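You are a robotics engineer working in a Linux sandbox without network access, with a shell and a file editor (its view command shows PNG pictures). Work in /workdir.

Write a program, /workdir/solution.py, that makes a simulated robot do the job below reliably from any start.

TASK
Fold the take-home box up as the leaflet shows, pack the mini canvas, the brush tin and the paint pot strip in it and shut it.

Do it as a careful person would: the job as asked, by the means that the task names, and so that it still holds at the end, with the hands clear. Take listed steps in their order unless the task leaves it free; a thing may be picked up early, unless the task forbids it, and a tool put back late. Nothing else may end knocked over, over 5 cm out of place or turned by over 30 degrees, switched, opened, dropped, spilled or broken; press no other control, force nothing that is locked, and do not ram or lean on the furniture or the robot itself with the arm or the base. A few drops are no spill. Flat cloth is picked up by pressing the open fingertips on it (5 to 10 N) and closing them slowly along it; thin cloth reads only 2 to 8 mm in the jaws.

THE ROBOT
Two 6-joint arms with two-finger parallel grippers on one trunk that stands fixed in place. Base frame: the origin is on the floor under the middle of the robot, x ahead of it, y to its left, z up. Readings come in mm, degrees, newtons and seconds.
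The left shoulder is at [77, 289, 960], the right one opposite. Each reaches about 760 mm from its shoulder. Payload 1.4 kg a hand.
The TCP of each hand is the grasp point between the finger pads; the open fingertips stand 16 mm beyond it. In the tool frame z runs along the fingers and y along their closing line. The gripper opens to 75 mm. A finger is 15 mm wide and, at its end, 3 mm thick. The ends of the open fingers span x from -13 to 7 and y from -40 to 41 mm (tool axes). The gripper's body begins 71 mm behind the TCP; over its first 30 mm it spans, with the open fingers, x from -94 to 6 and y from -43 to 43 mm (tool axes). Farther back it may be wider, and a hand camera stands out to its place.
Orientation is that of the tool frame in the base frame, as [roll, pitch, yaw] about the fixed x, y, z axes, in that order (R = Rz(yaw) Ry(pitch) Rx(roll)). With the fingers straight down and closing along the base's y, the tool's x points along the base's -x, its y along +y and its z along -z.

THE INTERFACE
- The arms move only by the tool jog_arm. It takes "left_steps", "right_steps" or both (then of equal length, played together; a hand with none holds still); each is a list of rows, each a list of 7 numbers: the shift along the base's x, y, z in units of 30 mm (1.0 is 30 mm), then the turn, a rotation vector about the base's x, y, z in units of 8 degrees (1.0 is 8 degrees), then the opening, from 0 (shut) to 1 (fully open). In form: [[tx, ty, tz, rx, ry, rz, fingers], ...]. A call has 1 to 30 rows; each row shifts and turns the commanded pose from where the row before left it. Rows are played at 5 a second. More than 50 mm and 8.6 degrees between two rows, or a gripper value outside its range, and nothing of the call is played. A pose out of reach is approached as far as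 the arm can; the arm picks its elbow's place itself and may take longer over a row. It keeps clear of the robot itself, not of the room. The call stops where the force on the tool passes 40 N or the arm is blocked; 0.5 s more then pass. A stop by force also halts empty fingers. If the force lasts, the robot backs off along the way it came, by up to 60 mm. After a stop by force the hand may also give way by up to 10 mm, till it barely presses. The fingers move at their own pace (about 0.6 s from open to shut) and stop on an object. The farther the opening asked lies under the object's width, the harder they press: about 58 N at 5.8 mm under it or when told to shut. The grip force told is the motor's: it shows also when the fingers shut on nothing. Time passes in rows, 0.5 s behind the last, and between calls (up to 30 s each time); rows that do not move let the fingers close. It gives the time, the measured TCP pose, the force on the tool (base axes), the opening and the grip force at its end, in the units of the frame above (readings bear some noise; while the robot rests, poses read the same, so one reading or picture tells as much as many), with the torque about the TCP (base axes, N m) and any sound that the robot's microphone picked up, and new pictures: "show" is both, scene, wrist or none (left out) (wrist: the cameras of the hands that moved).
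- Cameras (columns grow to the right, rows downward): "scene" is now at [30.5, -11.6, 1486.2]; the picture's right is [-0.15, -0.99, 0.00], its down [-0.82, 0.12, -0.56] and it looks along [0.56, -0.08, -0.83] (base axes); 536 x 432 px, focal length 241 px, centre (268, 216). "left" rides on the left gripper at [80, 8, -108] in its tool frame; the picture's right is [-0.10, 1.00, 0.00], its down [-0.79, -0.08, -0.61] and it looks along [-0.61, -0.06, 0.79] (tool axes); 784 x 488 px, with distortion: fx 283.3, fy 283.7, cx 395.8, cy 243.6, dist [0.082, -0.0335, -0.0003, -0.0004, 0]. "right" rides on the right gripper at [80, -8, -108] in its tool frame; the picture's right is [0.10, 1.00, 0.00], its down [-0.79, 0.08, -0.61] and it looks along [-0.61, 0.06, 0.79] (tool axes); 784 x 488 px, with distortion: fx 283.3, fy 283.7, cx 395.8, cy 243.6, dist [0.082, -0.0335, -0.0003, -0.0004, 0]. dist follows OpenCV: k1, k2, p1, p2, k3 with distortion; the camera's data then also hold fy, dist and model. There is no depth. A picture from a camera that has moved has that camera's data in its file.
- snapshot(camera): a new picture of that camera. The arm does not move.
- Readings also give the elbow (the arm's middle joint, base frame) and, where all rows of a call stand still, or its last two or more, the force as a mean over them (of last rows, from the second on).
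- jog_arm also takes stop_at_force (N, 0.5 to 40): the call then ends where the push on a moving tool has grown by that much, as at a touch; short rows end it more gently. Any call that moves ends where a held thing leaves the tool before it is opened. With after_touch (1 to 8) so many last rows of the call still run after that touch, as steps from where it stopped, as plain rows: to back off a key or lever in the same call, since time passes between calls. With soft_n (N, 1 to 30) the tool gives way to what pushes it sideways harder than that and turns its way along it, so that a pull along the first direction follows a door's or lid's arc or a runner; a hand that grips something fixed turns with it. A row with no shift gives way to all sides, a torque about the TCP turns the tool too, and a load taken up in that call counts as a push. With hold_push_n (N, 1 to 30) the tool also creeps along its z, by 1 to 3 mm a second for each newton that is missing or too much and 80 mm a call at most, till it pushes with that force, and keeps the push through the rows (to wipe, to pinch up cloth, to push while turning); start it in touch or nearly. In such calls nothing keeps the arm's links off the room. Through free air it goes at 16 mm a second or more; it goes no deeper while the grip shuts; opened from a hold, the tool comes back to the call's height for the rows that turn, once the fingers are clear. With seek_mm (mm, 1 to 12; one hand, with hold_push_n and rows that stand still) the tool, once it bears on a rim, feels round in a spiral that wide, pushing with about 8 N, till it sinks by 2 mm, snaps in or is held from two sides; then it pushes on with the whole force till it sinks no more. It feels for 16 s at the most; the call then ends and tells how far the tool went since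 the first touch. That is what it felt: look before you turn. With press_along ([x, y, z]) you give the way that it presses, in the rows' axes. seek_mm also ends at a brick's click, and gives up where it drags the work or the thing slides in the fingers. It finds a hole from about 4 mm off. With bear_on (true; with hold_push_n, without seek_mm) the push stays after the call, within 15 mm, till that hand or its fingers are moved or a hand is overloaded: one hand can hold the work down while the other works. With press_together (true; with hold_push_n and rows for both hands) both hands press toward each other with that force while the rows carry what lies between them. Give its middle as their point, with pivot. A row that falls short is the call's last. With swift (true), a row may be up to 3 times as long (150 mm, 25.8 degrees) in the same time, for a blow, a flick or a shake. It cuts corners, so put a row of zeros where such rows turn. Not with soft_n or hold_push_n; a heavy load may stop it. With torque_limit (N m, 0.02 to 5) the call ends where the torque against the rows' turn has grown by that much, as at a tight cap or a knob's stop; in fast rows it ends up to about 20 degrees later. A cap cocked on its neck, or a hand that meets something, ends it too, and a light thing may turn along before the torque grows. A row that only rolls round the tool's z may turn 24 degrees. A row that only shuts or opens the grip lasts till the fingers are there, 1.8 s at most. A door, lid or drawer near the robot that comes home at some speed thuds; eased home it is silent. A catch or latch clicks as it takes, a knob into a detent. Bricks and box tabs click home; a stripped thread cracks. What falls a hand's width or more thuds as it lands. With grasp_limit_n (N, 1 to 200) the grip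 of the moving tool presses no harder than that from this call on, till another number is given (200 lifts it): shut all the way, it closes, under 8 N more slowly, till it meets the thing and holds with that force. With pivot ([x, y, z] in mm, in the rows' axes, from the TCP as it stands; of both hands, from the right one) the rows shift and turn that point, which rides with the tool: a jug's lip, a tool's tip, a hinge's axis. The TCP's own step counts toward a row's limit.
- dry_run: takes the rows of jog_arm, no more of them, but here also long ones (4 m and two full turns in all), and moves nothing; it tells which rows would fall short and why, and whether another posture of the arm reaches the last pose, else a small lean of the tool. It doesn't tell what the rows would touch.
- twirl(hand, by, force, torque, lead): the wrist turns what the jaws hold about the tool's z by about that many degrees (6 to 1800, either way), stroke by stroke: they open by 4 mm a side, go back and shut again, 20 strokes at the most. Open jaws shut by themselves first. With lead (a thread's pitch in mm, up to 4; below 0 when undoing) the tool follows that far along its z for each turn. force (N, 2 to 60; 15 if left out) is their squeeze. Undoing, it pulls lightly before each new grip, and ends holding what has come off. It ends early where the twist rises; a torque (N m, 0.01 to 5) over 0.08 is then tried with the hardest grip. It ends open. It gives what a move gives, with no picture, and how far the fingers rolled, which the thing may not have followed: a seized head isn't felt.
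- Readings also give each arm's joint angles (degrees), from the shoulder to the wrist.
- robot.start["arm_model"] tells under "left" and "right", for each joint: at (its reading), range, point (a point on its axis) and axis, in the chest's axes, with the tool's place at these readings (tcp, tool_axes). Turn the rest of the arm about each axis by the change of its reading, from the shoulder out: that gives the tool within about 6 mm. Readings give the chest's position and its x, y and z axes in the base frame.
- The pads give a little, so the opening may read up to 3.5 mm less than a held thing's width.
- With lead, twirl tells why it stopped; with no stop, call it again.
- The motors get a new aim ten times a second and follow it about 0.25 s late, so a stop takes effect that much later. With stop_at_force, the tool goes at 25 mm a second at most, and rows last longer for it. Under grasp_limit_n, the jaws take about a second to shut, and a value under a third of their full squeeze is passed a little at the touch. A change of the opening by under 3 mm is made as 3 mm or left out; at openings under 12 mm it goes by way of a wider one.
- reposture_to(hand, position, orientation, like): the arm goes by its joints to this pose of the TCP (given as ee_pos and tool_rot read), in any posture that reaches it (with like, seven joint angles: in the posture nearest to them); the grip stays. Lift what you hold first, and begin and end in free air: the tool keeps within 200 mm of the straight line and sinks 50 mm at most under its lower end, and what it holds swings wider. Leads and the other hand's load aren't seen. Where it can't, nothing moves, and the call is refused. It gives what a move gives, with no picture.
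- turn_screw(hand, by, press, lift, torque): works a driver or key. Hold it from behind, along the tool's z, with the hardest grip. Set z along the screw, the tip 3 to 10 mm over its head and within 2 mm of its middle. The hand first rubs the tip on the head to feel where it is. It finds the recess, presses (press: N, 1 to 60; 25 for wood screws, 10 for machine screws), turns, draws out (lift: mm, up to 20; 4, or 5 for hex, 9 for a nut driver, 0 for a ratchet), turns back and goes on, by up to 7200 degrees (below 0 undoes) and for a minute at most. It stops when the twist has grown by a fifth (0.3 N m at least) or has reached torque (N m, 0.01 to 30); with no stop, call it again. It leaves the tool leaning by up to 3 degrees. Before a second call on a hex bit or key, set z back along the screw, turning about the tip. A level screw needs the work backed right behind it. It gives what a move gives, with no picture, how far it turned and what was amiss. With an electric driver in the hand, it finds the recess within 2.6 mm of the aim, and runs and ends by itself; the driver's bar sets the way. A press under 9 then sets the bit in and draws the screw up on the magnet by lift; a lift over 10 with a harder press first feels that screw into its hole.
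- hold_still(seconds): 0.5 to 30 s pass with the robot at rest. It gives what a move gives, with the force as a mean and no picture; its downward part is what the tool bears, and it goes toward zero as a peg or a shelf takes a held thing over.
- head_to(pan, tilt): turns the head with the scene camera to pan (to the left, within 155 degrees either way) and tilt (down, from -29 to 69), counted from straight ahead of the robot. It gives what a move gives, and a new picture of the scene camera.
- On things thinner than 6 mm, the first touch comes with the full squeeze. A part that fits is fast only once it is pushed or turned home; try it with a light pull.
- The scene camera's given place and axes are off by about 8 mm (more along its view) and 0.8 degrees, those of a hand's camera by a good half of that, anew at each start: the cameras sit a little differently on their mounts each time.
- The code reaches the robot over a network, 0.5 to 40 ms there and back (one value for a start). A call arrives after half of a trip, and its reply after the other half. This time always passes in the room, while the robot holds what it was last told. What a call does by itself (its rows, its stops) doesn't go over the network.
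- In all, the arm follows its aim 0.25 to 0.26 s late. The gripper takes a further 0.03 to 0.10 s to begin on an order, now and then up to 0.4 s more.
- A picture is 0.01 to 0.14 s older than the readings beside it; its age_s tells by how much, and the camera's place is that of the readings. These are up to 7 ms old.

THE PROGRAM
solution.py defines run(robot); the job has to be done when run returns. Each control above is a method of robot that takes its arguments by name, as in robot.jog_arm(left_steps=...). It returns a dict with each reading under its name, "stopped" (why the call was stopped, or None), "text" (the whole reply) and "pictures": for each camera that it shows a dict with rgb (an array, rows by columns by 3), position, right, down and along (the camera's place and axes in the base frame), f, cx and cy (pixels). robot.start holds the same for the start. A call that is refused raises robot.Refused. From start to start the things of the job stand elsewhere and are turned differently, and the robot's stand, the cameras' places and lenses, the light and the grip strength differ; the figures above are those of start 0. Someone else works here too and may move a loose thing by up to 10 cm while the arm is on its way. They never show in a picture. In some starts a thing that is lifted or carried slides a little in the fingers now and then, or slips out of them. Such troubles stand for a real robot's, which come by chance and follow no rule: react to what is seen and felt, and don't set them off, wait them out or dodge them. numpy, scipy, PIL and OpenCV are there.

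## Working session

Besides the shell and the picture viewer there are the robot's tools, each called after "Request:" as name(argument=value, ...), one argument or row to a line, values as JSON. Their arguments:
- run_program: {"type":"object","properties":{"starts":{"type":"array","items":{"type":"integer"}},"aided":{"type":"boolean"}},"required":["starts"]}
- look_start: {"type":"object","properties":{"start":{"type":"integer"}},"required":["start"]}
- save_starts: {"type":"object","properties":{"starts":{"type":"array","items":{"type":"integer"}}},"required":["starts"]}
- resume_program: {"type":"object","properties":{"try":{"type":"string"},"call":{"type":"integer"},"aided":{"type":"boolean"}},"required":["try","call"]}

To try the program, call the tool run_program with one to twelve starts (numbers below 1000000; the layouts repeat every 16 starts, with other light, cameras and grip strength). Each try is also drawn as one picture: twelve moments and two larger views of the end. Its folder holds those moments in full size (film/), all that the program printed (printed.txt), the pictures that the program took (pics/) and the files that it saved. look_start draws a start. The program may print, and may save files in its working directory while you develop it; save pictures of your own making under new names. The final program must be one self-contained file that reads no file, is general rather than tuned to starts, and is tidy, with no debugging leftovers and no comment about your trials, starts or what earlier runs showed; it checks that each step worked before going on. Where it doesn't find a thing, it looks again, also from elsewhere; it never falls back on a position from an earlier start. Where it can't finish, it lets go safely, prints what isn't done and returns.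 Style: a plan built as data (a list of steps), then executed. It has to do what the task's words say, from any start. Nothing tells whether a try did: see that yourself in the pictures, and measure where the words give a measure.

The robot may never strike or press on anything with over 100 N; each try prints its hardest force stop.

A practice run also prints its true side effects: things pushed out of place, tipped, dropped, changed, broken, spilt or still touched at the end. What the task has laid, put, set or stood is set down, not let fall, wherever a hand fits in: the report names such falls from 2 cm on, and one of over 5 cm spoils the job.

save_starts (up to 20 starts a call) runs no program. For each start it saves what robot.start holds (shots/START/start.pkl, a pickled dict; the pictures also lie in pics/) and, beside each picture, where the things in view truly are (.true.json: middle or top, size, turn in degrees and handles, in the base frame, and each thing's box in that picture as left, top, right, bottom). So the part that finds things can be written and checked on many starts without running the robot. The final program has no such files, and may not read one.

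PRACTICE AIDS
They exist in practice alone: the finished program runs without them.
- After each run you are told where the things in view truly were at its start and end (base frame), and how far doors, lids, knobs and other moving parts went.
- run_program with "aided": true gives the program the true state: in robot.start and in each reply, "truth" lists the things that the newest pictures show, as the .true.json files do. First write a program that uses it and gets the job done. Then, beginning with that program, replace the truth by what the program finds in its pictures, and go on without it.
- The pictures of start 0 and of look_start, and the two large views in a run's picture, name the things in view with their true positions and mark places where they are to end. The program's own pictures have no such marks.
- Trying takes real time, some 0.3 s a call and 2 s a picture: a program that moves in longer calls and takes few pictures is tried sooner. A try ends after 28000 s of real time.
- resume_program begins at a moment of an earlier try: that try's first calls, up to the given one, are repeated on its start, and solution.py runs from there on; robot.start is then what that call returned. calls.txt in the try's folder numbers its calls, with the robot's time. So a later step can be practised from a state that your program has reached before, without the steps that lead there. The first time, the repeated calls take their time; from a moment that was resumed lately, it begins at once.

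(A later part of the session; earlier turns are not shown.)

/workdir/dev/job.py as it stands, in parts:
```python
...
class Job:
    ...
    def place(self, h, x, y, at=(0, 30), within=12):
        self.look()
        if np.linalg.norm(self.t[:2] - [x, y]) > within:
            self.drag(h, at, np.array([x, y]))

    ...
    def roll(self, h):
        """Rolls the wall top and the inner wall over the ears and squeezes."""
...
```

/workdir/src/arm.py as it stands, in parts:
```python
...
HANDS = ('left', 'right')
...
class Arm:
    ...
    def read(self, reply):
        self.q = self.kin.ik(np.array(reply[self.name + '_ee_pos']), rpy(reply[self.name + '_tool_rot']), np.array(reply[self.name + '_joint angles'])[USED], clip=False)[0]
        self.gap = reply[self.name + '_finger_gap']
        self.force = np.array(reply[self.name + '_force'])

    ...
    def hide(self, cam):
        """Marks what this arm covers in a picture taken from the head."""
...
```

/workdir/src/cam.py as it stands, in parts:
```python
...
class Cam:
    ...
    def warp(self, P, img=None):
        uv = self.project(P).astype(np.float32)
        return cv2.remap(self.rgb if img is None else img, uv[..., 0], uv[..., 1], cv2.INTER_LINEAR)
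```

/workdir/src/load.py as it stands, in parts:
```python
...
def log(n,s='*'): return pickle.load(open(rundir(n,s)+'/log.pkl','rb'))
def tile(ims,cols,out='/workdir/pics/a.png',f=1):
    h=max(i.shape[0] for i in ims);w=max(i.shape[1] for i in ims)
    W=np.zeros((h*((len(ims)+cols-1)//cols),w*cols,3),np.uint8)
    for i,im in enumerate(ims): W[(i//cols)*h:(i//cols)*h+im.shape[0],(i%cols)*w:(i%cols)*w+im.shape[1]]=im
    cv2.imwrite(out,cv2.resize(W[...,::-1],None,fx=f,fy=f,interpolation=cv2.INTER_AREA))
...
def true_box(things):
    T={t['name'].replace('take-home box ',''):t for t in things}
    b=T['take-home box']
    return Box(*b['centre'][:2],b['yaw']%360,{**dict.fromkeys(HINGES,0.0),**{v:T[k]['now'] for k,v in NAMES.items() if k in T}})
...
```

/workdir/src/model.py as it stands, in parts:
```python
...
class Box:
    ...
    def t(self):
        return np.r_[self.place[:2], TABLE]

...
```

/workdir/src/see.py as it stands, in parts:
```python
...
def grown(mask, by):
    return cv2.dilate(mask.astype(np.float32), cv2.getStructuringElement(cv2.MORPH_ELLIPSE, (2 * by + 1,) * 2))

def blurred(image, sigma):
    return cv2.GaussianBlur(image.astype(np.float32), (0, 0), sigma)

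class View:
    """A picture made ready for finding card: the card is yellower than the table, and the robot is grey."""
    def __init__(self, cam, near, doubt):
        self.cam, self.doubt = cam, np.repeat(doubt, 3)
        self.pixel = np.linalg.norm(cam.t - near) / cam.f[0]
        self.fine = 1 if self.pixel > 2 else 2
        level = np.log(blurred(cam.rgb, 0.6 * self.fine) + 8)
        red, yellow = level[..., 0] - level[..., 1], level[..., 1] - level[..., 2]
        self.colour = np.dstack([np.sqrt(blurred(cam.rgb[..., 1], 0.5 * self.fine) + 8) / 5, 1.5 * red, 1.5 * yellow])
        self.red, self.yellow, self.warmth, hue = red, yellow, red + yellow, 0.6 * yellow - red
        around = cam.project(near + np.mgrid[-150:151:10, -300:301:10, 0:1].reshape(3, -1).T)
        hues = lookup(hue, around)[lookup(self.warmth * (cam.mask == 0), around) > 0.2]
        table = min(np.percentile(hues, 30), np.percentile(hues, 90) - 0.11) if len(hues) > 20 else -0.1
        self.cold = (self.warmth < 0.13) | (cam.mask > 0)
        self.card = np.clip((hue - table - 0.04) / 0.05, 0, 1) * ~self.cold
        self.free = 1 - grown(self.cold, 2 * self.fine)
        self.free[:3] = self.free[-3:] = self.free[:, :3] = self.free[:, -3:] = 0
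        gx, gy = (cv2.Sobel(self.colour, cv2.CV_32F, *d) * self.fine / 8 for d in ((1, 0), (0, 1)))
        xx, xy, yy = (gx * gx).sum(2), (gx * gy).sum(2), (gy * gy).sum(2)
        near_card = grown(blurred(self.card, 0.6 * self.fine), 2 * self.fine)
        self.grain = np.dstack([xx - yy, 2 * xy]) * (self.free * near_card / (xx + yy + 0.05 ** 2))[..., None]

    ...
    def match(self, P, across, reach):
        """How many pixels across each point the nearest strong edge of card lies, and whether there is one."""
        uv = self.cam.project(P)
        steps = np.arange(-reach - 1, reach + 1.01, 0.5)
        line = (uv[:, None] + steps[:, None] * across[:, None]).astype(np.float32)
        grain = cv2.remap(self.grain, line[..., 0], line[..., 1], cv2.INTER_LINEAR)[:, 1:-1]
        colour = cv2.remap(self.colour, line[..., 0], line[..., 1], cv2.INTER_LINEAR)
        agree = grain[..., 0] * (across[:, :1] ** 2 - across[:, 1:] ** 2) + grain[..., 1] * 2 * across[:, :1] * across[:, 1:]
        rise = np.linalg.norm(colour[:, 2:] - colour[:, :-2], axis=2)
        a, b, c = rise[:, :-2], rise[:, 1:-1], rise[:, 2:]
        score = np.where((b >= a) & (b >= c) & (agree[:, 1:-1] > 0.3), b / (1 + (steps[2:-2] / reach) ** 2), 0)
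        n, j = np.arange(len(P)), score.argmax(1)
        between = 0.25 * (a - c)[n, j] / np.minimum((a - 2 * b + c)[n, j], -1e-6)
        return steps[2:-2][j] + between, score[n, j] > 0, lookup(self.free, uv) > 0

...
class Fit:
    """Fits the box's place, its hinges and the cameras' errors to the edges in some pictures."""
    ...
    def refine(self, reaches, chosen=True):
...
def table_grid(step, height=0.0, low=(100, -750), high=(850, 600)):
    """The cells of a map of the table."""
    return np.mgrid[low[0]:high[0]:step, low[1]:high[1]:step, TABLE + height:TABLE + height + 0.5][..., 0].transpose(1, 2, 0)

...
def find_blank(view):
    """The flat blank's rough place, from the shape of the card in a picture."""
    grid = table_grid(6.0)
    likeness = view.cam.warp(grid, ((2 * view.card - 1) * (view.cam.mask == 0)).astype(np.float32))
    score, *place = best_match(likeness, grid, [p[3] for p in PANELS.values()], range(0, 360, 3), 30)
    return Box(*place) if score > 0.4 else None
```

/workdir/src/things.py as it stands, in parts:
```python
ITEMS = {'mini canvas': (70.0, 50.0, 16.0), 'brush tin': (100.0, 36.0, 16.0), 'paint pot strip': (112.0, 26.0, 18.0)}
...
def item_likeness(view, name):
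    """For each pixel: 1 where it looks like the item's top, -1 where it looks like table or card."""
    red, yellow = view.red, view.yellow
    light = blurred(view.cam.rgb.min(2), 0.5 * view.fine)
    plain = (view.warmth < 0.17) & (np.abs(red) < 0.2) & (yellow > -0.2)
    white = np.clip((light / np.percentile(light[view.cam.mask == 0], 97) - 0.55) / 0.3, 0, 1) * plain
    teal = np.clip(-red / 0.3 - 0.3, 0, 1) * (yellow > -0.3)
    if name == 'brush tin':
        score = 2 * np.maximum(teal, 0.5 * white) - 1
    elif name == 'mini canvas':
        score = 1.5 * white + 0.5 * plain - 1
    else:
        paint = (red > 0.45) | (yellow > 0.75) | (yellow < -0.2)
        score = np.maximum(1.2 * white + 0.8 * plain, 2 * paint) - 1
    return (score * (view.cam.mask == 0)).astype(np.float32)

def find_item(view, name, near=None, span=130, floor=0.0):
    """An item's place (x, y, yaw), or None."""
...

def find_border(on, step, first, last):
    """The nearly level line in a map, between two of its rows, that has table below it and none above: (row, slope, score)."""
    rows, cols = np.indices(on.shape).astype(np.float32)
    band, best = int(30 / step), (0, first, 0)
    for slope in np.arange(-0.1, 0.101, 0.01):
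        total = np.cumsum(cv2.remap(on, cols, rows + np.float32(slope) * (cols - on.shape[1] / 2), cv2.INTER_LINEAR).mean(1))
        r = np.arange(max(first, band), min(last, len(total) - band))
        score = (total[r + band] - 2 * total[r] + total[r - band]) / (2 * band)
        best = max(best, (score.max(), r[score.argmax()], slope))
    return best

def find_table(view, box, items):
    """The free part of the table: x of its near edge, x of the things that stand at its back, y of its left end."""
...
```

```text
truly, at the start (base frame, mm): take-home box middle [443.0, -136.0, 731.0], turned -171.0 degrees; mini canvas middle [403.0, 215.0, 738.0], turned 66.0 degrees; take-home box inside top [444.0, -137.0, 733.0], turned -171.0 degrees; brush tin middle [552.0, 249.0, 738.0], turned 57.0 degrees; paint pot strip middle [486.0, 120.0, 739.0], turned 19.0 degrees; take-home box right front ear middle [314.0, -37.0, 731.0], turned to -0.0 degrees (shut 90.0, open 0.0); take-home box right side middle [332.0, -153.0, 731.0], turned to -0.0 degrees (shut 90.0, open 0.0); take-home box front wall middle [425.0, -19.0, 731.0], turned to -0.0 degrees (shut 90.0, open 0.0); take-home box wall top middle [421.0, 11.0, 731.0], turned to -0.0 degrees (shut 90.0, open 0.0); take-home box inner wall middle [416.0, 40.0, 731.0], turned to -0.0 degrees (shut 90.0, open 0.0); take-home box right back ear middle [350.0, -269.0, 731.0], turned to 0.0 degrees (shut 90.0, open 0.0); take-home box back wall middle [461.0, -253.0, 731.0], turned to -0.0 degrees (shut 90.0, open 0.0); take-home box left front ear middle [537.0, -2.0, 731.0], turned to -0.0 degrees (shut 90.0, open 0.0); take-home box left side middle [555.0, -118.0, 731.0], turned to 0.0 degrees (shut 90.0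, open 0.0); take-home box left back ear middle [573.0, -235.0, 731.0], turned to 0.0 degrees (shut 90.0, open 0.0); take-home box right lid wing middle [378.0, -383.0, 731.0], turned to 0.0 degrees (shut 90.0, open 0.0)
truly, at the end (base frame, mm): take-home box middle [443.0, -136.0, 731.0], turned -171.0 degrees; mini canvas middle [403.0, 215.0, 738.0], turned 66.0 degrees; take-home box inside top [444.0, -137.0, 733.0], turned -171.0 degrees; brush tin middle [552.0, 249.0, 738.0], turned 57.0 degrees; paint pot strip middle [486.0, 120.0, 739.0], turned 19.0 degrees; take-home box right lid wing middle [378.0, -383.0, 731.0], turned to 0.0 degrees (shut 90.0, open 0.0); take-home box right back ear middle [350.0, -269.0, 731.0], turned to 0.0 degrees (shut 90.0, open 0.0); take-home box lid middle [479.0, -364.0, 731.0], turned to 0.0 degrees (shut 90.0, open 0.0); take-home box lid flap middle [495.0, -471.0, 731.0], turned to 0.0 degrees (shut 90.0, open 0.0); take-home box back wall middle [461.0, -253.0, 731.0], turned to -0.0 degrees (shut 90.0, open 0.0); take-home box right side middle [332.0, -153.0, 731.0], turned to -0.0 degrees (shut 90.0, open 0.0); take-home box left lid wing middle [581.0, -352.0, 731.0], turned to 0.0 degrees (shut 90.0, open 0.0); take-home box left back ear middle [573.0, -235.0, 731.0], turned to 0.0 degrees (shut 90.0, open 0.0); take-home box inner wall middle [416.0, 40.0, 731.0], turned to -0.0 degrees (shut 90.0, open 0.0); take-home box right front ear middle [314.0, -37.0, 731.0], turned to -0.0 degrees (shut 90.0, open 0.0)
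truly, parts that move: take-home box right front ear turns from 90 (shut) to 0 (open) degrees: -0 at the start, -0 to -0 on the way, -0 at the end; take-home box right side turns from 90 (shut) to 0 (open) degrees: -0 at the start, -0 to -0 on the way, -0 at the end; take-home box front wall turns from 90 (shut) to 0 (open) degrees: -0 at the start, -0 to -0 on the way, -0 at the end; take-home box wall top turns from 90 (shut) to 0 (open) degrees: -0 at the start, -0 to -0 on the way, -0 at the end; take-home box inner wall turns from 90 (shut) to 0 (open) degrees: -0 at the start, -0 to -0 on the way, -0 at the end; take-home box right back ear turns from 90 (shut) to 0 (open) degrees: 0 at the start, 0 to 0 on the way, 0 at the end; take-home box back wall turns from 90 (shut) to 0 (open) degrees: -0 at the start, -0 to -0 on the way, -0 at the end; take-home box left front ear turns from 90 (shut) to 0 (open) degrees: -0 at the start, -0 to -0 on the way, -0 at the end
Traceback (most recent call last):
  File "solution.py", line 881, in run
    rig.swing({'left': (np.array([380., 60, 990]), DOWN, 75), 'right': (np.array([380., -240, 990]), DOWN, 75)})
    ~~~~~~~~~^^^^^^^^^^^^^^^^^^^^^^^^^^^^^^^^^^^^^^^^^^^^^^^^^^^^^^^^^^^^^^^^^^^^^^^^^^^^^^^^^^^^^^^^^^^^^^^^^^^
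  File "solution.py", line 763, in swing
    raise Trouble(f'the {h} hand cannot reach {np.round(p)} {q}')
<run_path>.Trouble: the left hand cannot reach [380.  60. 990.] [33.4 40.8 45.8 92.8 90.  33.4]

start 10: the program crashed; ended at 3 s after 2 calls; force stops 0; side effects: none; picture: runs/076_start10/film.png
truly, at the start (base frame, mm): take-home box middle [346.0, -82.0, 731.0], turned -173.0 degrees; mini canvas middle [264.0, 315.0, 738.0], turned 123.0 degrees; take-home box inside top [346.0, -84.0, 733.0], turned -173.0 degrees; brush tin middle [402.0, 279.0, 738.0], turned 113.0 degrees; paint pot strip middle [403.0, 147.0, 739.0], turned 165.0 degrees; take-home box right front ear middle [219.0, 21.0, 731.0], turned to -0.0 degrees (shut 90.0, open 0.0); take-home box right side middle [234.0, -96.0, 731.0], turned to 0.0 degrees (shut 90.0, open 0.0); take-home box front wall middle [331.0, 35.0, 731.0], turned to -0.0 degrees (shut 90.0, open 0.0); take-home box wall top middle [328.0, 65.0, 731.0], turned to -0.0 degrees (shut 90.0, open 0.0); take-home box inner wall middle [324.0, 94.0, 731.0], turned to -0.0 degrees (shut 90.0, open 0.0); take-home box right back ear middle [248.0, -213.0, 731.0], turned to 0.0 degrees (shut 90.0, open 0.0); take-home box left front ear middle [444.0, 49.0, 731.0], turned to -0.0 degrees (shut 90.0, open 0.0); take-home box left side middle [458.0, -68.0, 731.0], turned to 0.0 degrees (shut 90.0, open 0.0); take-home box back wall middle [360.0, -199.0, 731.0], turned to -0.0 degrees (shut 90.0, open 0.0); take-home box left back ear middle [473.0, -185.0, 731.0], turned to 0.0 degrees (shut 90.0, open 0.0); take-home box right lid wing middle [273.0, -328.0, 731.0], turned to 0.0 degrees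 (shut 90.0, open 0.0)
truly, at the end (base frame, mm): take-home box middle [346.0, -82.0, 731.0], turned -173.0 degrees; mini canvas middle [264.0, 315.0, 738.0], turned 123.0 degrees; take-home box inside top [346.0, -84.0, 733.0], turned -173.0 degrees; brush tin middle [402.0, 279.0, 738.0], turned 113.0 degrees; paint pot strip middle [403.0, 147.0, 739.0], turned 165.0 degrees; take-home box lid flap middle [388.0, -419.0, 731.0], turned to 0.0 degrees (shut 90.0, open 0.0); take-home box right lid wing middle [273.0, -328.0, 731.0], turned to 0.0 degrees (shut 90.0, open 0.0); take-home box lid middle [374.0, -312.0, 731.0], turned to 0.0 degrees (shut 90.0, open 0.0); take-home box right back ear middle [248.0, -213.0, 731.0], turned to 0.0 degrees (shut 90.0, open 0.0); take-home box left lid wing middle [477.0, -302.0, 731.0], turned to 0.0 degrees (shut 90.0, open 0.0); take-home box back wall middle [360.0, -199.0, 731.0], turned to -0.0 degrees (shut 90.0, open 0.0); take-home box inner wall middle [324.0, 94.0, 731.0], turned to -0.0 degrees (shut 90.0, open 0.0); take-home box left back ear middle [473.0, -185.0, 731.0], turned to 0.0 degrees (shut 90.0, open 0.0); take-home box wall top middle [328.0, 65.0, 731.0], turned to -0.0 degrees (shut 90.0, open 0.0); take-home box right side middle [234.0, -96.0, 731.0], turned to 0.0 degrees (shut 90.0, open 0.0); figure leaflet middle [661.0, -375.0, 863.0], turned 90.0 degrees
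truly, parts that move: take-home box right front ear turns from 90 (shut) to 0 (open) degrees: -0 at the start, -0 to -0 on the way, -0 at the end; take-home box right side turns from 90 (shut) to 0 (open) degrees: 0 at the start, 0 to 0 on the way, 0 at the end; take-home box front wall turns from 90 (shut) to 0 (open) degrees: -0 at the start, -0 to -0 on the way, -0 at the end; take-home box wall top turns from 90 (shut) to 0 (open) degrees: -0 at the start, -0 to -0 on the way, -0 at the end; take-home box inner wall turns from 90 (shut) to 0 (open) degrees: -0 at the start, -0 to -0 on the way, -0 at the end; take-home box right back ear turns from 90 (shut) to 0 (open) degrees: 0 at the start, 0 to 0 on the way, 0 at the end; take-home box left front ear turns from 90 (shut) to 0 (open) degrees: -0 at the start, -0 to -0 on the way, -0 at the end; take-home box left side turns from 90 (shut) to 0 (open) degrees: 0 at the start, 0 to 0 on the way, 0 at the end
Traceback (most recent call last):
  File "solution.py", line 881, in run
    rig.swing({'left': (np.array([380., 60, 990]), DOWN, 75), 'right': (np.array([380., -240, 990]), DOWN, 75)})
    ~~~~~~~~~^^^^^^^^^^^^^^^^^^^^^^^^^^^^^^^^^^^^^^^^^^^^^^^^^^^^^^^^^^^^^^^^^^^^^^^^^^^^^^^^^^^^^^^^^^^^^^^^^^^
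  File "solution.py", line 763, in swing
    raise Trouble(f'the {h} hand cannot reach {np.round(p)} {q}')
<run_path>.Trouble: the left hand cannot reach [380.  60. 990.] [33.4 40.8 45.8 92.8 90.  33.4]

start 11: the program crashed; ended at 2 s after 2 calls; force stops 0; side effects: none; picture: runs/076_start11/film.png
truly, at the start (base frame, mm): take-home box middle [405.0, -307.0, 731.0], turned -167.0 degrees; mini canvas middle [482.0, 162.0, 738.0], turned 135.0 degrees; take-home box inside top [405.0, -308.0, 733.0], turned -167.0 degrees; brush tin middle [512.0, 32.0, 738.0], turned -72.0 degrees; paint pot strip middle [395.0, -15.0, 739.0], turned 152.0 degrees; take-home box front wall middle [379.0, -191.0, 731.0], turned to -0.0 degrees (shut 90.0, open 0.0); take-home box wall top middle [373.0, -162.0, 731.0], turned to -0.0 degrees (shut 90.0, open 0.0); take-home box inner wall middle [366.0, -133.0, 731.0], turned to -0.0 degrees (shut 90.0, open 0.0); take-home box right front ear middle [269.0, -217.0, 731.0], turned to -0.0 degrees (shut 90.0, open 0.0); take-home box left front ear middle [490.0, -168.0, 731.0], turned to -0.0 degrees (shut 90.0, open 0.0); take-home box right side middle [295.0, -331.0, 731.0], turned to 0.0 degrees (shut 90.0, open 0.0); take-home box left side middle [516.0, -282.0, 731.0], turned to 0.0 degrees (shut 90.0, open 0.0); take-home box back wall middle [431.0, -422.0, 731.0], turned to -0.0 degrees (shut 90.0, open 0.0); take-home box right back ear middle [320.0, -446.0, 731.0], turned to 0.0 degrees (shut 90.0, open 0.0); take-home box left back ear middle [541.0, -397.0, 731.0], turned to 0.0 degrees (shut 90.0, open 0.0); box leaflet middle [689.0, -43.0, 863.0], turned -83.0 degrees
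truly, at the end (base frame, mm): take-home box middle [405.0, -307.0, 731.0], turned -167.0 degrees; mini canvas middle [482.0, 162.0, 738.0], turned 135.0 degrees; take-home box inside top [405.0, -308.0, 733.0], turned -167.0 degrees; brush tin middle [512.0, 32.0, 738.0], turned -72.0 degrees; paint pot strip middle [395.0, -15.0, 739.0], turned 152.0 degrees; take-home box right back ear middle [320.0, -446.0, 731.0], turned to 0.0 degrees (shut 90.0, open 0.0); take-home box right side middle [295.0, -331.0, 731.0], turned to 0.0 degrees (shut 90.0, open 0.0); take-home box right lid wing middle [356.0, -558.0, 731.0], turned to 0.0 degrees (shut 90.0, open 0.0); take-home box back wall middle [431.0, -422.0, 731.0], turned to -0.0 degrees (shut 90.0, open 0.0); take-home box lid middle [455.0, -533.0, 731.0], turned to 0.0 degrees (shut 90.0, open 0.0); take-home box right front ear middle [269.0, -217.0, 731.0], turned to -0.0 degrees (shut 90.0, open 0.0); take-home box left back ear middle [541.0, -397.0, 731.0], turned to 0.0 degrees (shut 90.0, open 0.0); take-home box front wall middle [379.0, -191.0, 731.0], turned to -0.0 degrees (shut 90.0, open 0.0); take-home box left side middle [516.0, -282.0, 731.0], turned to 0.0 degrees (shut 90.0, open 0.0); take-home box lid flap middle [479.0, -638.0, 731.0], turned to 0.0 degrees (shut 90.0, open 0.0); take-home box left lid wing middle [556.0, -514.0, 731.0], turned to 0.0 degrees (shut 90.0, open 0.0)
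truly, parts that move: take-home box front wall turns from 90 (shut) to 0 (open) degrees: -0 at the start, -0 to -0 on the way, -0 at the end; take-home box wall top turns from 90 (shut) to 0 (open) degrees: -0 at the start, -0 to -0 on the way, -0 at the end; take-home box inner wall turns from 90 (shut) to 0 (open) degrees: -0 at the start, -0 to -0 on the way, -0 at the end; take-home box right front ear turns from 90 (shut) to 0 (open) degrees: -0 at the start, -0 to -0 on the way, -0 at the end; take-home box left front ear turns from 90 (shut) to 0 (open) degrees: -0 at the start, -0 to -0 on the way, -0 at the end; take-home box right side turns from 90 (shut) to 0 (open) degrees: 0 at the start, 0 to 0 on the way, 0 at the end; take-home box left side turns from 90 (shut) to 0 (open) degrees: 0 at the start, 0 to 0 on the way, 0 at the end; take-home box back wall turns from 90 (shut) to 0 (open) degrees: -0 at the start, -0 to -0 on the way, -0 at the end
Traceback (most recent call last):
  File "solution.py", line 881, in run
    rig.swing({'left': (np.array([380., 60, 990]), DOWN, 75), 'right': (np.array([380., -240, 990]), DOWN, 75)})
    ~~~~~~~~~^^^^^^^^^^^^^^^^^^^^^^^^^^^^^^^^^^^^^^^^^^^^^^^^^^^^^^^^^^^^^^^^^^^^^^^^^^^^^^^^^^^^^^^^^^^^^^^^^^^
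  File "solution.py", line 763, in swing
    raise Trouble(f'the {h} hand cannot reach {np.round(p)} {q}')
<run_path>.Trouble: the left hand cannot reach [380.  60. 990.] [33.4 40.8 45.9 92.8 90.  33.4]

start 12: the program crashed; ended at 3 s after 2 calls; force stops 0; side effects: none; picture: runs/076_start12/film.png
truly, at the start (base frame, mm): take-home box middle [424.0, -148.0, 731.0], turned 147.0 degrees; mini canvas middle [427.0, 238.0, 738.0], turned -179.0 degrees; take-home box inside top [423.0, -150.0, 733.0], turned 147.0 degrees; brush tin middle [333.0, 307.0, 738.0], turned -171.0 degrees; paint pot strip middle [515.0, 136.0, 739.0], turned 48.0 degrees; take-home box right side middle [329.0, -86.0, 731.0], turned to 0.0 degrees (shut 90.0, open 0.0); take-home box right back ear middle [265.0, -185.0, 731.0], turned to 0.0 degrees (shut 90.0, open 0.0); take-home box right front ear middle [394.0, 12.0, 731.0], turned to -0.0 degrees (shut 90.0, open 0.0); take-home box back wall middle [359.0, -247.0, 731.0], turned to -0.0 degrees (shut 90.0, open 0.0); take-home box inner wall middle [521.0, 0.0, 731.0], turned to -0.0 degrees (shut 90.0, open 0.0); take-home box right lid wing middle [209.0, -288.0, 731.0], turned to 0.0 degrees (shut 90.0, open 0.0); take-home box wall top middle [505.0, -24.0, 731.0], turned to -0.0 degrees (shut 90.0, open 0.0); take-home box front wall middle [489.0, -49.0, 731.0], turned to -0.0 degrees (shut 90.0, open 0.0); take-home box lid middle [297.0, -342.0, 731.0], turned to -0.0 degrees (shut 90.0, open 0.0); box leaflet middle [720.0, 69.0, 863.0], turned -86.0 degrees; take-home box left side middle [519.0, -210.0, 731.0], turned to -0.0 degrees (shut 90.0, open 0.0)
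truly, at the end (base frame, mm): take-home box middle [424.0, -148.0, 731.0], turned 147.0 degrees; mini canvas middle [427.0, 238.0, 738.0], turned -179.0 degrees; take-home box inside top [423.0, -150.0, 733.0], turned 147.0 degrees; brush tin middle [333.0, 307.0, 738.0], turned -171.0 degrees; paint pot strip middle [515.0, 136.0, 739.0], turned 48.0 degrees; take-home box lid flap middle [238.0, -432.0, 731.0], turned to 0.0 degrees (shut 90.0, open 0.0); take-home box left lid wing middle [381.0, -401.0, 731.0], turned to 0.0 degrees (shut 90.0, open 0.0); take-home box lid middle [297.0, -342.0, 731.0], turned to -0.0 degrees (shut 90.0, open 0.0); take-home box right lid wing middle [209.0, -288.0, 731.0], turned to 0.0 degrees (shut 90.0, open 0.0); take-home box back wall middle [359.0, -247.0, 731.0], turned to -0.0 degrees (shut 90.0, open 0.0); take-home box left back ear middle [454.0, -309.0, 731.0], turned to 0.0 degrees (shut 90.0, open 0.0); take-home box right back ear middle [265.0, -185.0, 731.0], turned to 0.0 degrees (shut 90.0, open 0.0); take-home box left side middle [519.0, -210.0, 731.0], turned to -0.0 degrees (shut 90.0, open 0.0); take-home box right side middle [329.0, -86.0, 731.0], turned to 0.0 degrees (shut 90.0, open 0.0); take-home box right front ear middle [394.0, 12.0, 731.0], turned to -0.0 degrees (shut 90.0, open 0.0)
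truly, parts that move: take-home box right side turns from 90 (shut) to 0 (open) degrees: 0 at the start, 0 to 0 on the way, 0 at the end; take-home box right back ear turns from 90 (shut) to 0 (open) degrees: 0 at the start, 0 to 0 on the way, 0 at the end; take-home box right front ear turns from 90 (shut) to 0 (open) degrees: -0 at the start, -0 to -0 on the way, -0 at the end; take-home box back wall turns from 90 (shut) to 0 (open) degrees: -0 at the start, -0 to -0 on the way, -0 at the end; take-home box inner wall turns from 90 (shut) to 0 (open) degrees: -0 at the start, -0 to -0 on the way, -0 at the end; take-home box right lid wing turns from 90 (shut) to 0 (open) degrees: 0 at the start, 0 to 0 on the way, 0 at the end; take-home box wall top turns from 90 (shut) to 0 (open) degrees: -0 at the start, -0 to -0 on the way, -0 at the end; take-home box front wall turns from 90 (shut) to 0 (open) degrees: -0 at the start, -0 to -0 on the way, -0 at the end
Traceback (most recent call last):
  File "solution.py", line 881, in run
    rig.swing({'left': (np.array([380., 60, 990]), DOWN, 75), 'right': (np.array([380., -240, 990]), DOWN, 75)})
    ~~~~~~~~~^^^^^^^^^^^^^^^^^^^^^^^^^^^^^^^^^^^^^^^^^^^^^^^^^^^^^^^^^^^^^^^^^^^^^^^^^^^^^^^^^^^^^^^^^^^^^^^^^^^
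  File "solution.py", line 763, in swing
    raise Trouble(f'the {h} hand cannot reach {np.round(p)} {q}')
<run_path>.Trouble: the left hand cannot reach [380.  60. 990.] [33.4 40.8 45.9 92.8 90.  33.4]

start 14: the program crashed; ended at 2 s after 2 calls; force stops 0; side effects: none; picture: runs/076_start14/film.png
truly, at the start (base frame, mm): take-home box middle [511.0, -311.0, 731.0], turned 167.0 degrees; mini canvas middle [490.0, 84.0, 738.0], turned 90.0 degrees; take-home box inside top [511.0, -313.0, 733.0], turned 167.0 degrees; brush tin middle [606.0, 17.0, 738.0], turned -131.0 degrees; paint pot strip middle [523.0, -66.0, 739.0], turned 179.0 degrees; take-home box right side middle [401.0, -285.0, 731.0], turned to 0.0 degrees (shut 90.0, open 0.0); take-home box right front ear middle [429.0, -171.0, 731.0], turned to -0.0 degrees (shut 90.0, open 0.0); take-home box right back ear middle [374.0, -399.0, 731.0], turned to 0.0 degrees (shut 90.0, open 0.0); take-home box front wall middle [539.0, -196.0, 731.0], turned to -0.0 degrees (shut 90.0, open 0.0); take-home box wall top middle [546.0, -167.0, 731.0], turned to -0.0 degrees (shut 90.0, open 0.0); take-home box inner wall middle [553.0, -139.0, 731.0], turned to -0.0 degrees (shut 90.0, open 0.0); take-home box back wall middle [484.0, -426.0, 731.0], turned to -0.0 degrees (shut 90.0, open 0.0); take-home box right lid wing middle [357.0, -516.0, 731.0], turned to 0.0 degrees (shut 90.0, open 0.0); take-home box left side middle [622.0, -338.0, 731.0], turned to 0.0 degrees (shut 90.0, open 0.0); take-home box left front ear middle [649.0, -223.0, 731.0], turned to -0.0 degrees (shut 90.0, open 0.0); take-home box lid middle [458.0, -536.0, 731.0], turned to 0.0 degrees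 (shut 90.0, open 0.0)
truly, at the end (base frame, mm): take-home box middle [511.0, -311.0, 731.0], turned 167.0 degrees; mini canvas middle [490.0, 84.0, 738.0], turned 90.0 degrees; take-home box inside top [511.0, -313.0, 733.0], turned 167.0 degrees; brush tin middle [606.0, 17.0, 738.0], turned -131.0 degrees; paint pot strip middle [523.0, -66.0, 739.0], turned 179.0 degrees; take-home box right back ear middle [374.0, -399.0, 731.0], turned to 0.0 degrees (shut 90.0, open 0.0); take-home box right lid wing middle [357.0, -516.0, 731.0], turned to 0.0 degrees (shut 90.0, open 0.0); take-home box right side middle [401.0, -285.0, 731.0], turned to 0.0 degrees (shut 90.0, open 0.0); take-home box lid middle [458.0, -536.0, 731.0], turned to 0.0 degrees (shut 90.0, open 0.0); take-home box back wall middle [484.0, -426.0, 731.0], turned to -0.0 degrees (shut 90.0, open 0.0); take-home box lid flap middle [432.0, -642.0, 731.0], turned to 0.0 degrees (shut 90.0, open 0.0); take-home box left lid wing middle [557.0, -564.0, 731.0], turned to 0.0 degrees (shut 90.0, open 0.0); take-home box right front ear middle [429.0, -171.0, 731.0], turned to -0.0 degrees (shut 90.0, open 0.0); take-home box left back ear middle [594.0, -452.0, 731.0], turned to 0.0 degrees (shut 90.0, open 0.0); take-home box left side middle [622.0, -338.0, 731.0], turned to 0.0 degrees (shut 90.0, open 0.0); take-home box front wall middle [539.0, -196.0, 731.0], turned to -0.0 degrees (shut 90.0, open 0.0)
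truly, parts that move: take-home box right side turns from 90 (shut) to 0 (open) degrees: 0 at the start, 0 to 0 on the way, 0 at the end; take-home box right front ear turns from 90 (shut) to 0 (open) degrees: -0 at the start, -0 to -0 on the way, -0 at the end; take-home box right back ear turns from 90 (shut) to 0 (open) degrees: 0 at the start, 0 to 0 on the way, 0 at the end; take-home box front wall turns from 90 (shut) to 0 (open) degrees: -0 at the start, -0 to -0 on the way, -0 at the end; take-home box wall top turns from 90 (shut) to 0 (open) degrees: -0 at the start, -0 to -0 on the way, -0 at the end; take-home box inner wall turns from 90 (shut) to 0 (open) degrees: -0 at the start, -0 to -0 on the way, -0 at the end; take-home box back wall turns from 90 (shut) to 0 (open) degrees: -0 at the start, -0 to -0 on the way, -0 at the end; take-home box right lid wing turns from 90 (shut) to 0 (open) degrees: 0 at the start, 0 to 0 on the way, 0 at the end
Traceback (most recent call last):
  File "solution.py", line 881, in run
    rig.swing({'left': (np.array([380., 60, 990]), DOWN, 75), 'right': (np.array([380., -240, 990]), DOWN, 75)})
    ~~~~~~~~~^^^^^^^^^^^^^^^^^^^^^^^^^^^^^^^^^^^^^^^^^^^^^^^^^^^^^^^^^^^^^^^^^^^^^^^^^^^^^^^^^^^^^^^^^^^^^^^^^^^
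  File "solution.py", line 763, in swing
    raise Trouble(f'the {h} hand cannot reach {np.round(p)} {q}')
<run_path>.Trouble: the left hand cannot reach [380.  60. 990.] [33.4 40.8 45.9 92.8 90.  33.4]
```

```bash
cd /workdir/src; cat > t2.py <<'E'
from load import *
ims=[]
for s in [0,1,2,5,6,9,10,11,12,14]:
    st=pickle.load(open(f'/workdir/shots/{s}/start.pkl','rb')); d=log(76,s)[1]
    T={t['name']:t for t in d['truth']}
    c=Cam(d['pictures']['scene'])
    for h in HANDS: a=Arm(st,h); a.q=d['arms'][h]['q']; a.hide(c)
    v=View(c,np.array([450,-100,730.]),(0.8,10))
    b=find_blank(v); f=Fit(b,[v]); f.refine((12,8,5,3,3))
    tb=true_box(T.values()); t0=time.time()
    I={n:find_item(v,n) for n in ITEMS}
    E=[None if p is None else np.r_[p[:2]-b.place[:2]-T[n]['centre'][:2]+tb.place[:2],(p[2]-T[n]['yaw']+90)%180-90] for n,p in I.items()]
    I={n:np.r_[T[n]['centre'][:2],0] for n in ITEMS}
    tab=find_table(v,b,I)
    print(s,f.share,*E,np.array(tab[:3]),int(tab[3][0]*100),int(tab[4][0]*100),f'{time.time()-t0:.1f}')
    g=table_grid(3.0); im=c.warp(g).copy(); im[c.warp(g,c.mask)>0,2]=255
    for x in tab[:2]: cv2.line(im,(0,int((x-100)/3)),(450,int((x-100)/3)),(0,255,0),1)
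    cv2.line(im,(int((tab[2]+750)/3),0),(int((tab[2]+750)/3),250),(0,255,0),1)
    ims.append(im[::-1,::-1])
tile(ims,3)
E
python3 t2.py
```

```text
0 [1.] [-0.  -4.2  0. ] [-5.  -2.2  2. ] [-2.  -4.2  1. ] [356. 732. 478.] 69 41 0.2
1 [1.] [10.7 -2.7  0. ] [-0.3 -4.7 -2. ] [ 7.7 -0.7 -2. ] [288. 644. 486.] 80 33 0.2
2 [1.] [ 0.7 -5.1  3. ] [-5.3 -8.1  0. ] [-11.3   7.9   1. ] [348. 716. 482.] 72 39 0.2
5 [1.] [ 2.  -3.4  2. ] [-7.  -5.4 -1. ] [ 1.  -3.4  0. ] [248. 592. 598.] 73 27 0.2
6 [1.] [-0.  -3.2  1. ] [-7.  -3.2  1. ] None [188. 392. 598.] 31 28 0.1
9 [0.9] [ 0.8 -3.2  2. ] [-5.2 -4.2 -1. ] [-3.2 -4.2  0. ] [292. 660. 478.] 77 30 0.2
10 [0.9] [-2.7 -4.7  2. ] [-8.7 -6.7  0. ] [-4.7 -2.7  2. ] [196. 568. 470.] 40 31 0.2
11 [1.] [-1.9 -0.6  1. ] [-9.9 -3.6  1. ] [-2.9 -2.6  0. ] [256. 608. 598.] 77 29 0.2
12 [1.] [-3.5 -4.9  2. ] [-6.5 -8.9  1. ] [-7.5 -2.9  1. ] [260. 636. 598.] 62 28 0.2
14 [1.] [-1.4 -4.6  0. ] [-7.4 -1.6  0. ] [-4.4 -1.6  0. ] [356. 732. 598.] 72 29 0.2
```

View /workdir/pics/a.png

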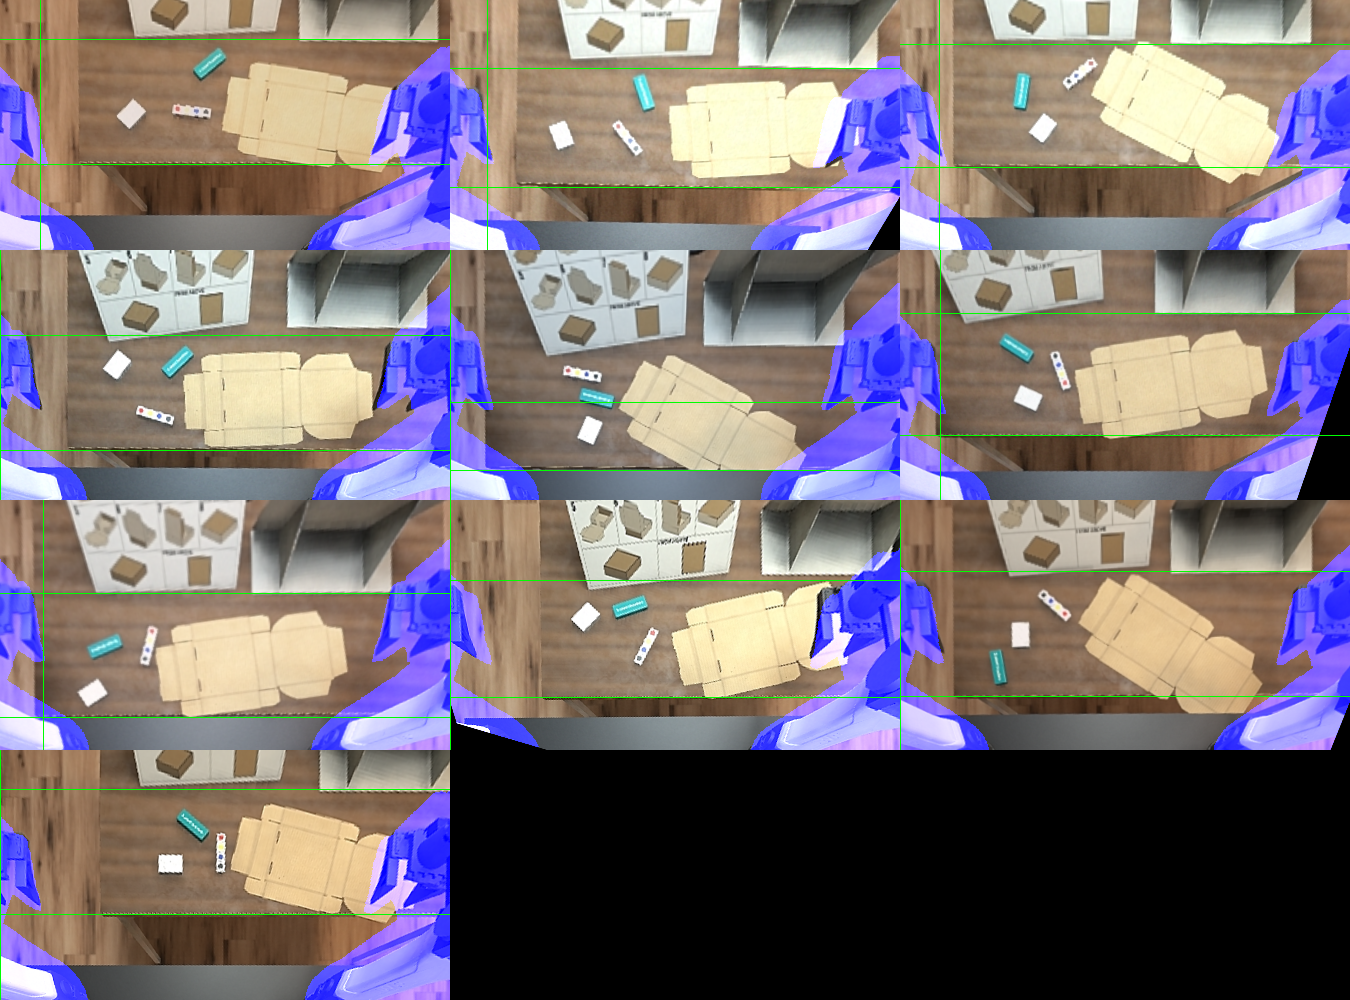

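```bash
cd /workdir/src; python3 - <<'E'
s=open('see.py').read()
s=s.replace("""        red, yellow = level[..., 0] - level[..., 1], level[..., 1] - level[..., 2]
""","""        tint = level[..., :2] - level[..., 1:]
        grey = tint[(cam.mask > 0) & (np.abs(tint).sum(2) < 0.18) & (level[..., 1] < 5.45)]
        red, yellow = (tint - np.median(grey, 0) if len(grey) else tint).transpose(2, 0, 1)
""")
s=s.replace("""        return steps[2:-2][j] + between""","""        between += BIAS * np.sign(colour[n, j + 4, 0] - colour[n, j, 0])
        return steps[2:-2][j] + between""")
open('see.py','w').write(s)
s=open('things.py').read()
s=s[:s.index('def find_border')]+'''def line_steps(values, seen, band):
    """For each row of a map, the greatest change in its values across a nearly level line through that row."""
    rows, cols = np.indices(seen.shape).astype(np.float32)
    both = np.dstack([values * seen[..., None], seen]).astype(np.float32)
    steps = []
    for slope in np.arange(-0.1, 0.101, 0.01):
        sheared = cv2.remap(both, cols, rows + np.float32(slope) * (cols - seen.shape[1] / 2), cv2.INTER_LINEAR)
        bands = cv2.blur(sheared, (1, band), anchor=(0, 0))
        weight = bands[band:, :, -1:] * bands[:-band, :, -1:]
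        level = bands[..., :-1] / (bands[..., -1:] + 1e-6)
        steps.append(np.linalg.norm(((level[band:] - level[:-band]) * weight).sum(1) / (weight.sum(1) + 10), axis=1))
    return np.pad(np.max(steps, 0), (band, 0))

def first_line(steps, least):
    """The first row at which the steps peak above the least, or else the last row."""
    peaks = np.nonzero((steps > least) & (steps >= np.roll(steps, -1)))[0]
    return peaks[0] if len(peaks) else len(steps) - 1

def find_table(view, box, items):
    """The free part of the table: x of its near edge, x of the things that stand at its back, y of its left end."""
    grid, spots = table_grid(4.0), np.array(list(items.values()))
    x, y = grid[:, 0, 0], grid[0, :, 1]
    layers = (view.warmth, np.log(view.cam.rgb[..., 1] + 8.0), view.card, view.cam.mask)
    warmth, light, card, hidden = (view.cam.warp(grid, a.astype(np.float32)) for a in layers)
    covered = (card > 0.5) | (hidden > 0) | (np.linalg.norm(grid[..., None, :2] - spots[:, :2], axis=-1).min(-1) < 60)
    seen = 1 - grown(covered, 2)
    rows, cols = x < spots[:, 0].min(), (y > box.place[1] - 250) & (y < spots[:, 1].max() + 40)
    near = x[rows][::-1][first_line(line_steps(warmth[rows][::-1, cols, None], seen[rows][::-1, cols], 4), 0.1)]
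    rows, cols = (x > near + 20) & (x < near + 300), y > spots[:, 1].max()
    looks = np.dstack([1.5 * warmth, light])[rows][:, cols].transpose(1, 0, 2)
    end = y[cols][first_line(line_steps(looks, seen[rows][:, cols].T, 3), 0.09)]
    standing = cv2.erode(((warmth < 0.15) & (hidden == 0) & (grid[..., 0] > near + 200)).astype(np.uint8), np.ones((9, 17), np.uint8))
    standing = standing[:, (y > box.place[1] - 300) & (y < box.place[1] + 350)].sum(1) > 5
    return near, x[standing.argmax()] - 16 if standing.any() else x[-1], end
'''
s=s.replace("teal = np.clip(-red / 0.3 - 0.3, 0, 1) * (yellow > -0.3)","teal = np.clip(-red / 0.3 - 0.3, 0, 1) * (yellow > -0.3) * blurred(view.cam.rgb[..., 1], 0.5 * view.fine)\n    teal = np.minimum(teal / max(60, np.percentile(teal[teal > 20], 70) if (teal > 20).any() else 0), 1)")
open('things.py','w').write(s)
E
cat > t2.py <<'E'
from load import *
import load
for load.BIAS in (.5,0,.25):
  ims=[];EE=[]
  for s in [0,1,2,5,6,9,10,11,12,14]:
    st=pickle.load(open(f'/workdir/shots/{s}/start.pkl','rb')); d=log(76,s)[1]
    T={t['name']:t for t in d['truth']}
    c=Cam(d['pictures']['scene'])
    for h in HANDS: a=Arm(st,h); a.q=d['arms'][h]['q']; a.hide(c)
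    v=View(c,np.array([450,-100,730.]),(0.8,10))
    b=find_blank(v); f=Fit(b,[v]); f.refine((12,8,5,3,3))
    tb=true_box(T.values()); t0=time.time()
    I={n:find_item(v,n) for n in ITEMS}
    E=[np.full(3,np.nan) if p is None else np.r_[p[:2]-b.place[:2]-T[n]['centre'][:2]+tb.place[:2],(p[2]-T[n]['yaw']+90)%180-90] for n,p in I.items()]
    EE.append(np.r_[np.ravel(E),f.moved[-6:]])
    I={n:np.r_[T[n]['centre'][:2],0] for n in ITEMS}
    tab=find_table(v,b,I)
    if load.BIAS==.25: print(s,*E,np.array(tab))
  print(load.BIAS,np.nanmean(EE,0),np.nanstd(EE,0))
E
python3 t2.py
```

```text
0.5 [ 1.6  0.8  1.1 -2.  -1.4  0.3 -3.8 -1.2  0.5  0.2 -1.  -0.  -0.9 -0.  -6.7] [5.6 2.4 1.4 5.3 2.8 0.9 2.2 2.2 1.7 0.6 0.5 0.  1.1 0.8 9.7]
0 [ 0.7 -3.7  1.1 -2.5 -4.3  0.4 -3.2 -3.4  0.3  0.1 -0.4  0.   0.2 -0.2 -9.4] [4.2 1.5 1.4 2.3 2.9 1.2 3.  0.8 1.2 0.4 0.4 0.  1.  0.7 9.6]
0 [ 3.   0.2 -2. ] [ 1.  -0.8  2. ] [-1.  -0.8  0. ] [364. 736. 366.]
1 [14.1  0.8  0. ] [ 0.1 -4.2 -2. ] [ 3.1 -2.2 -2. ] [292. 656. 410.]
2 [-0.8 -3.2  3. ] [-7.8 -8.2  0. ] [-4.8 -2.2  1. ] [352. 728. 438.]
5 [ 2.8 -1.3  2. ] [ 0.8  0.7 -1. ] [-0.2 -2.3  0. ] [256. 608. 410.]
6 [-0.5 -1.9  1. ] [-6.5 -1.9  1. ] [-4.5 -2.9  5. ] [192. 568. 494.]
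9 [ 0.4 -1.7  2. ] [ 0.4 -1.7  1. ] [-2.6 -2.7  0. ] [292. 668. 506.]
10 [-2.5 -2.1  2. ] [-9.5 -5.1  0. ] [-7.5 -1.1  0. ] [232. 580. 502.]
11 [-0.5  2.1  1. ] [0.5 1.1 2. ] [-3.5 -0.9  0. ] [260. 616. 374.]
12 [-3.9 -4.   2. ] [-5.9 -7.   1. ] [-5.9 -2.   1. ] [264. 636. 438.]
14 [-2. -3.  0.] [-0. -1.  0.] [-5. -0.  0.] [360. 736. 350.]
0.25 [ 1.  -1.4  1.1 -2.7 -2.8  0.4 -3.2 -1.7  0.5  0.2 -0.7 -0.  -0.4 -0.1 -8.1] [4.8 1.8 1.4 4.  3.  1.2 3.  0.9 1.7 0.5 0.5 0.  1.1 0.8 9.6]
```

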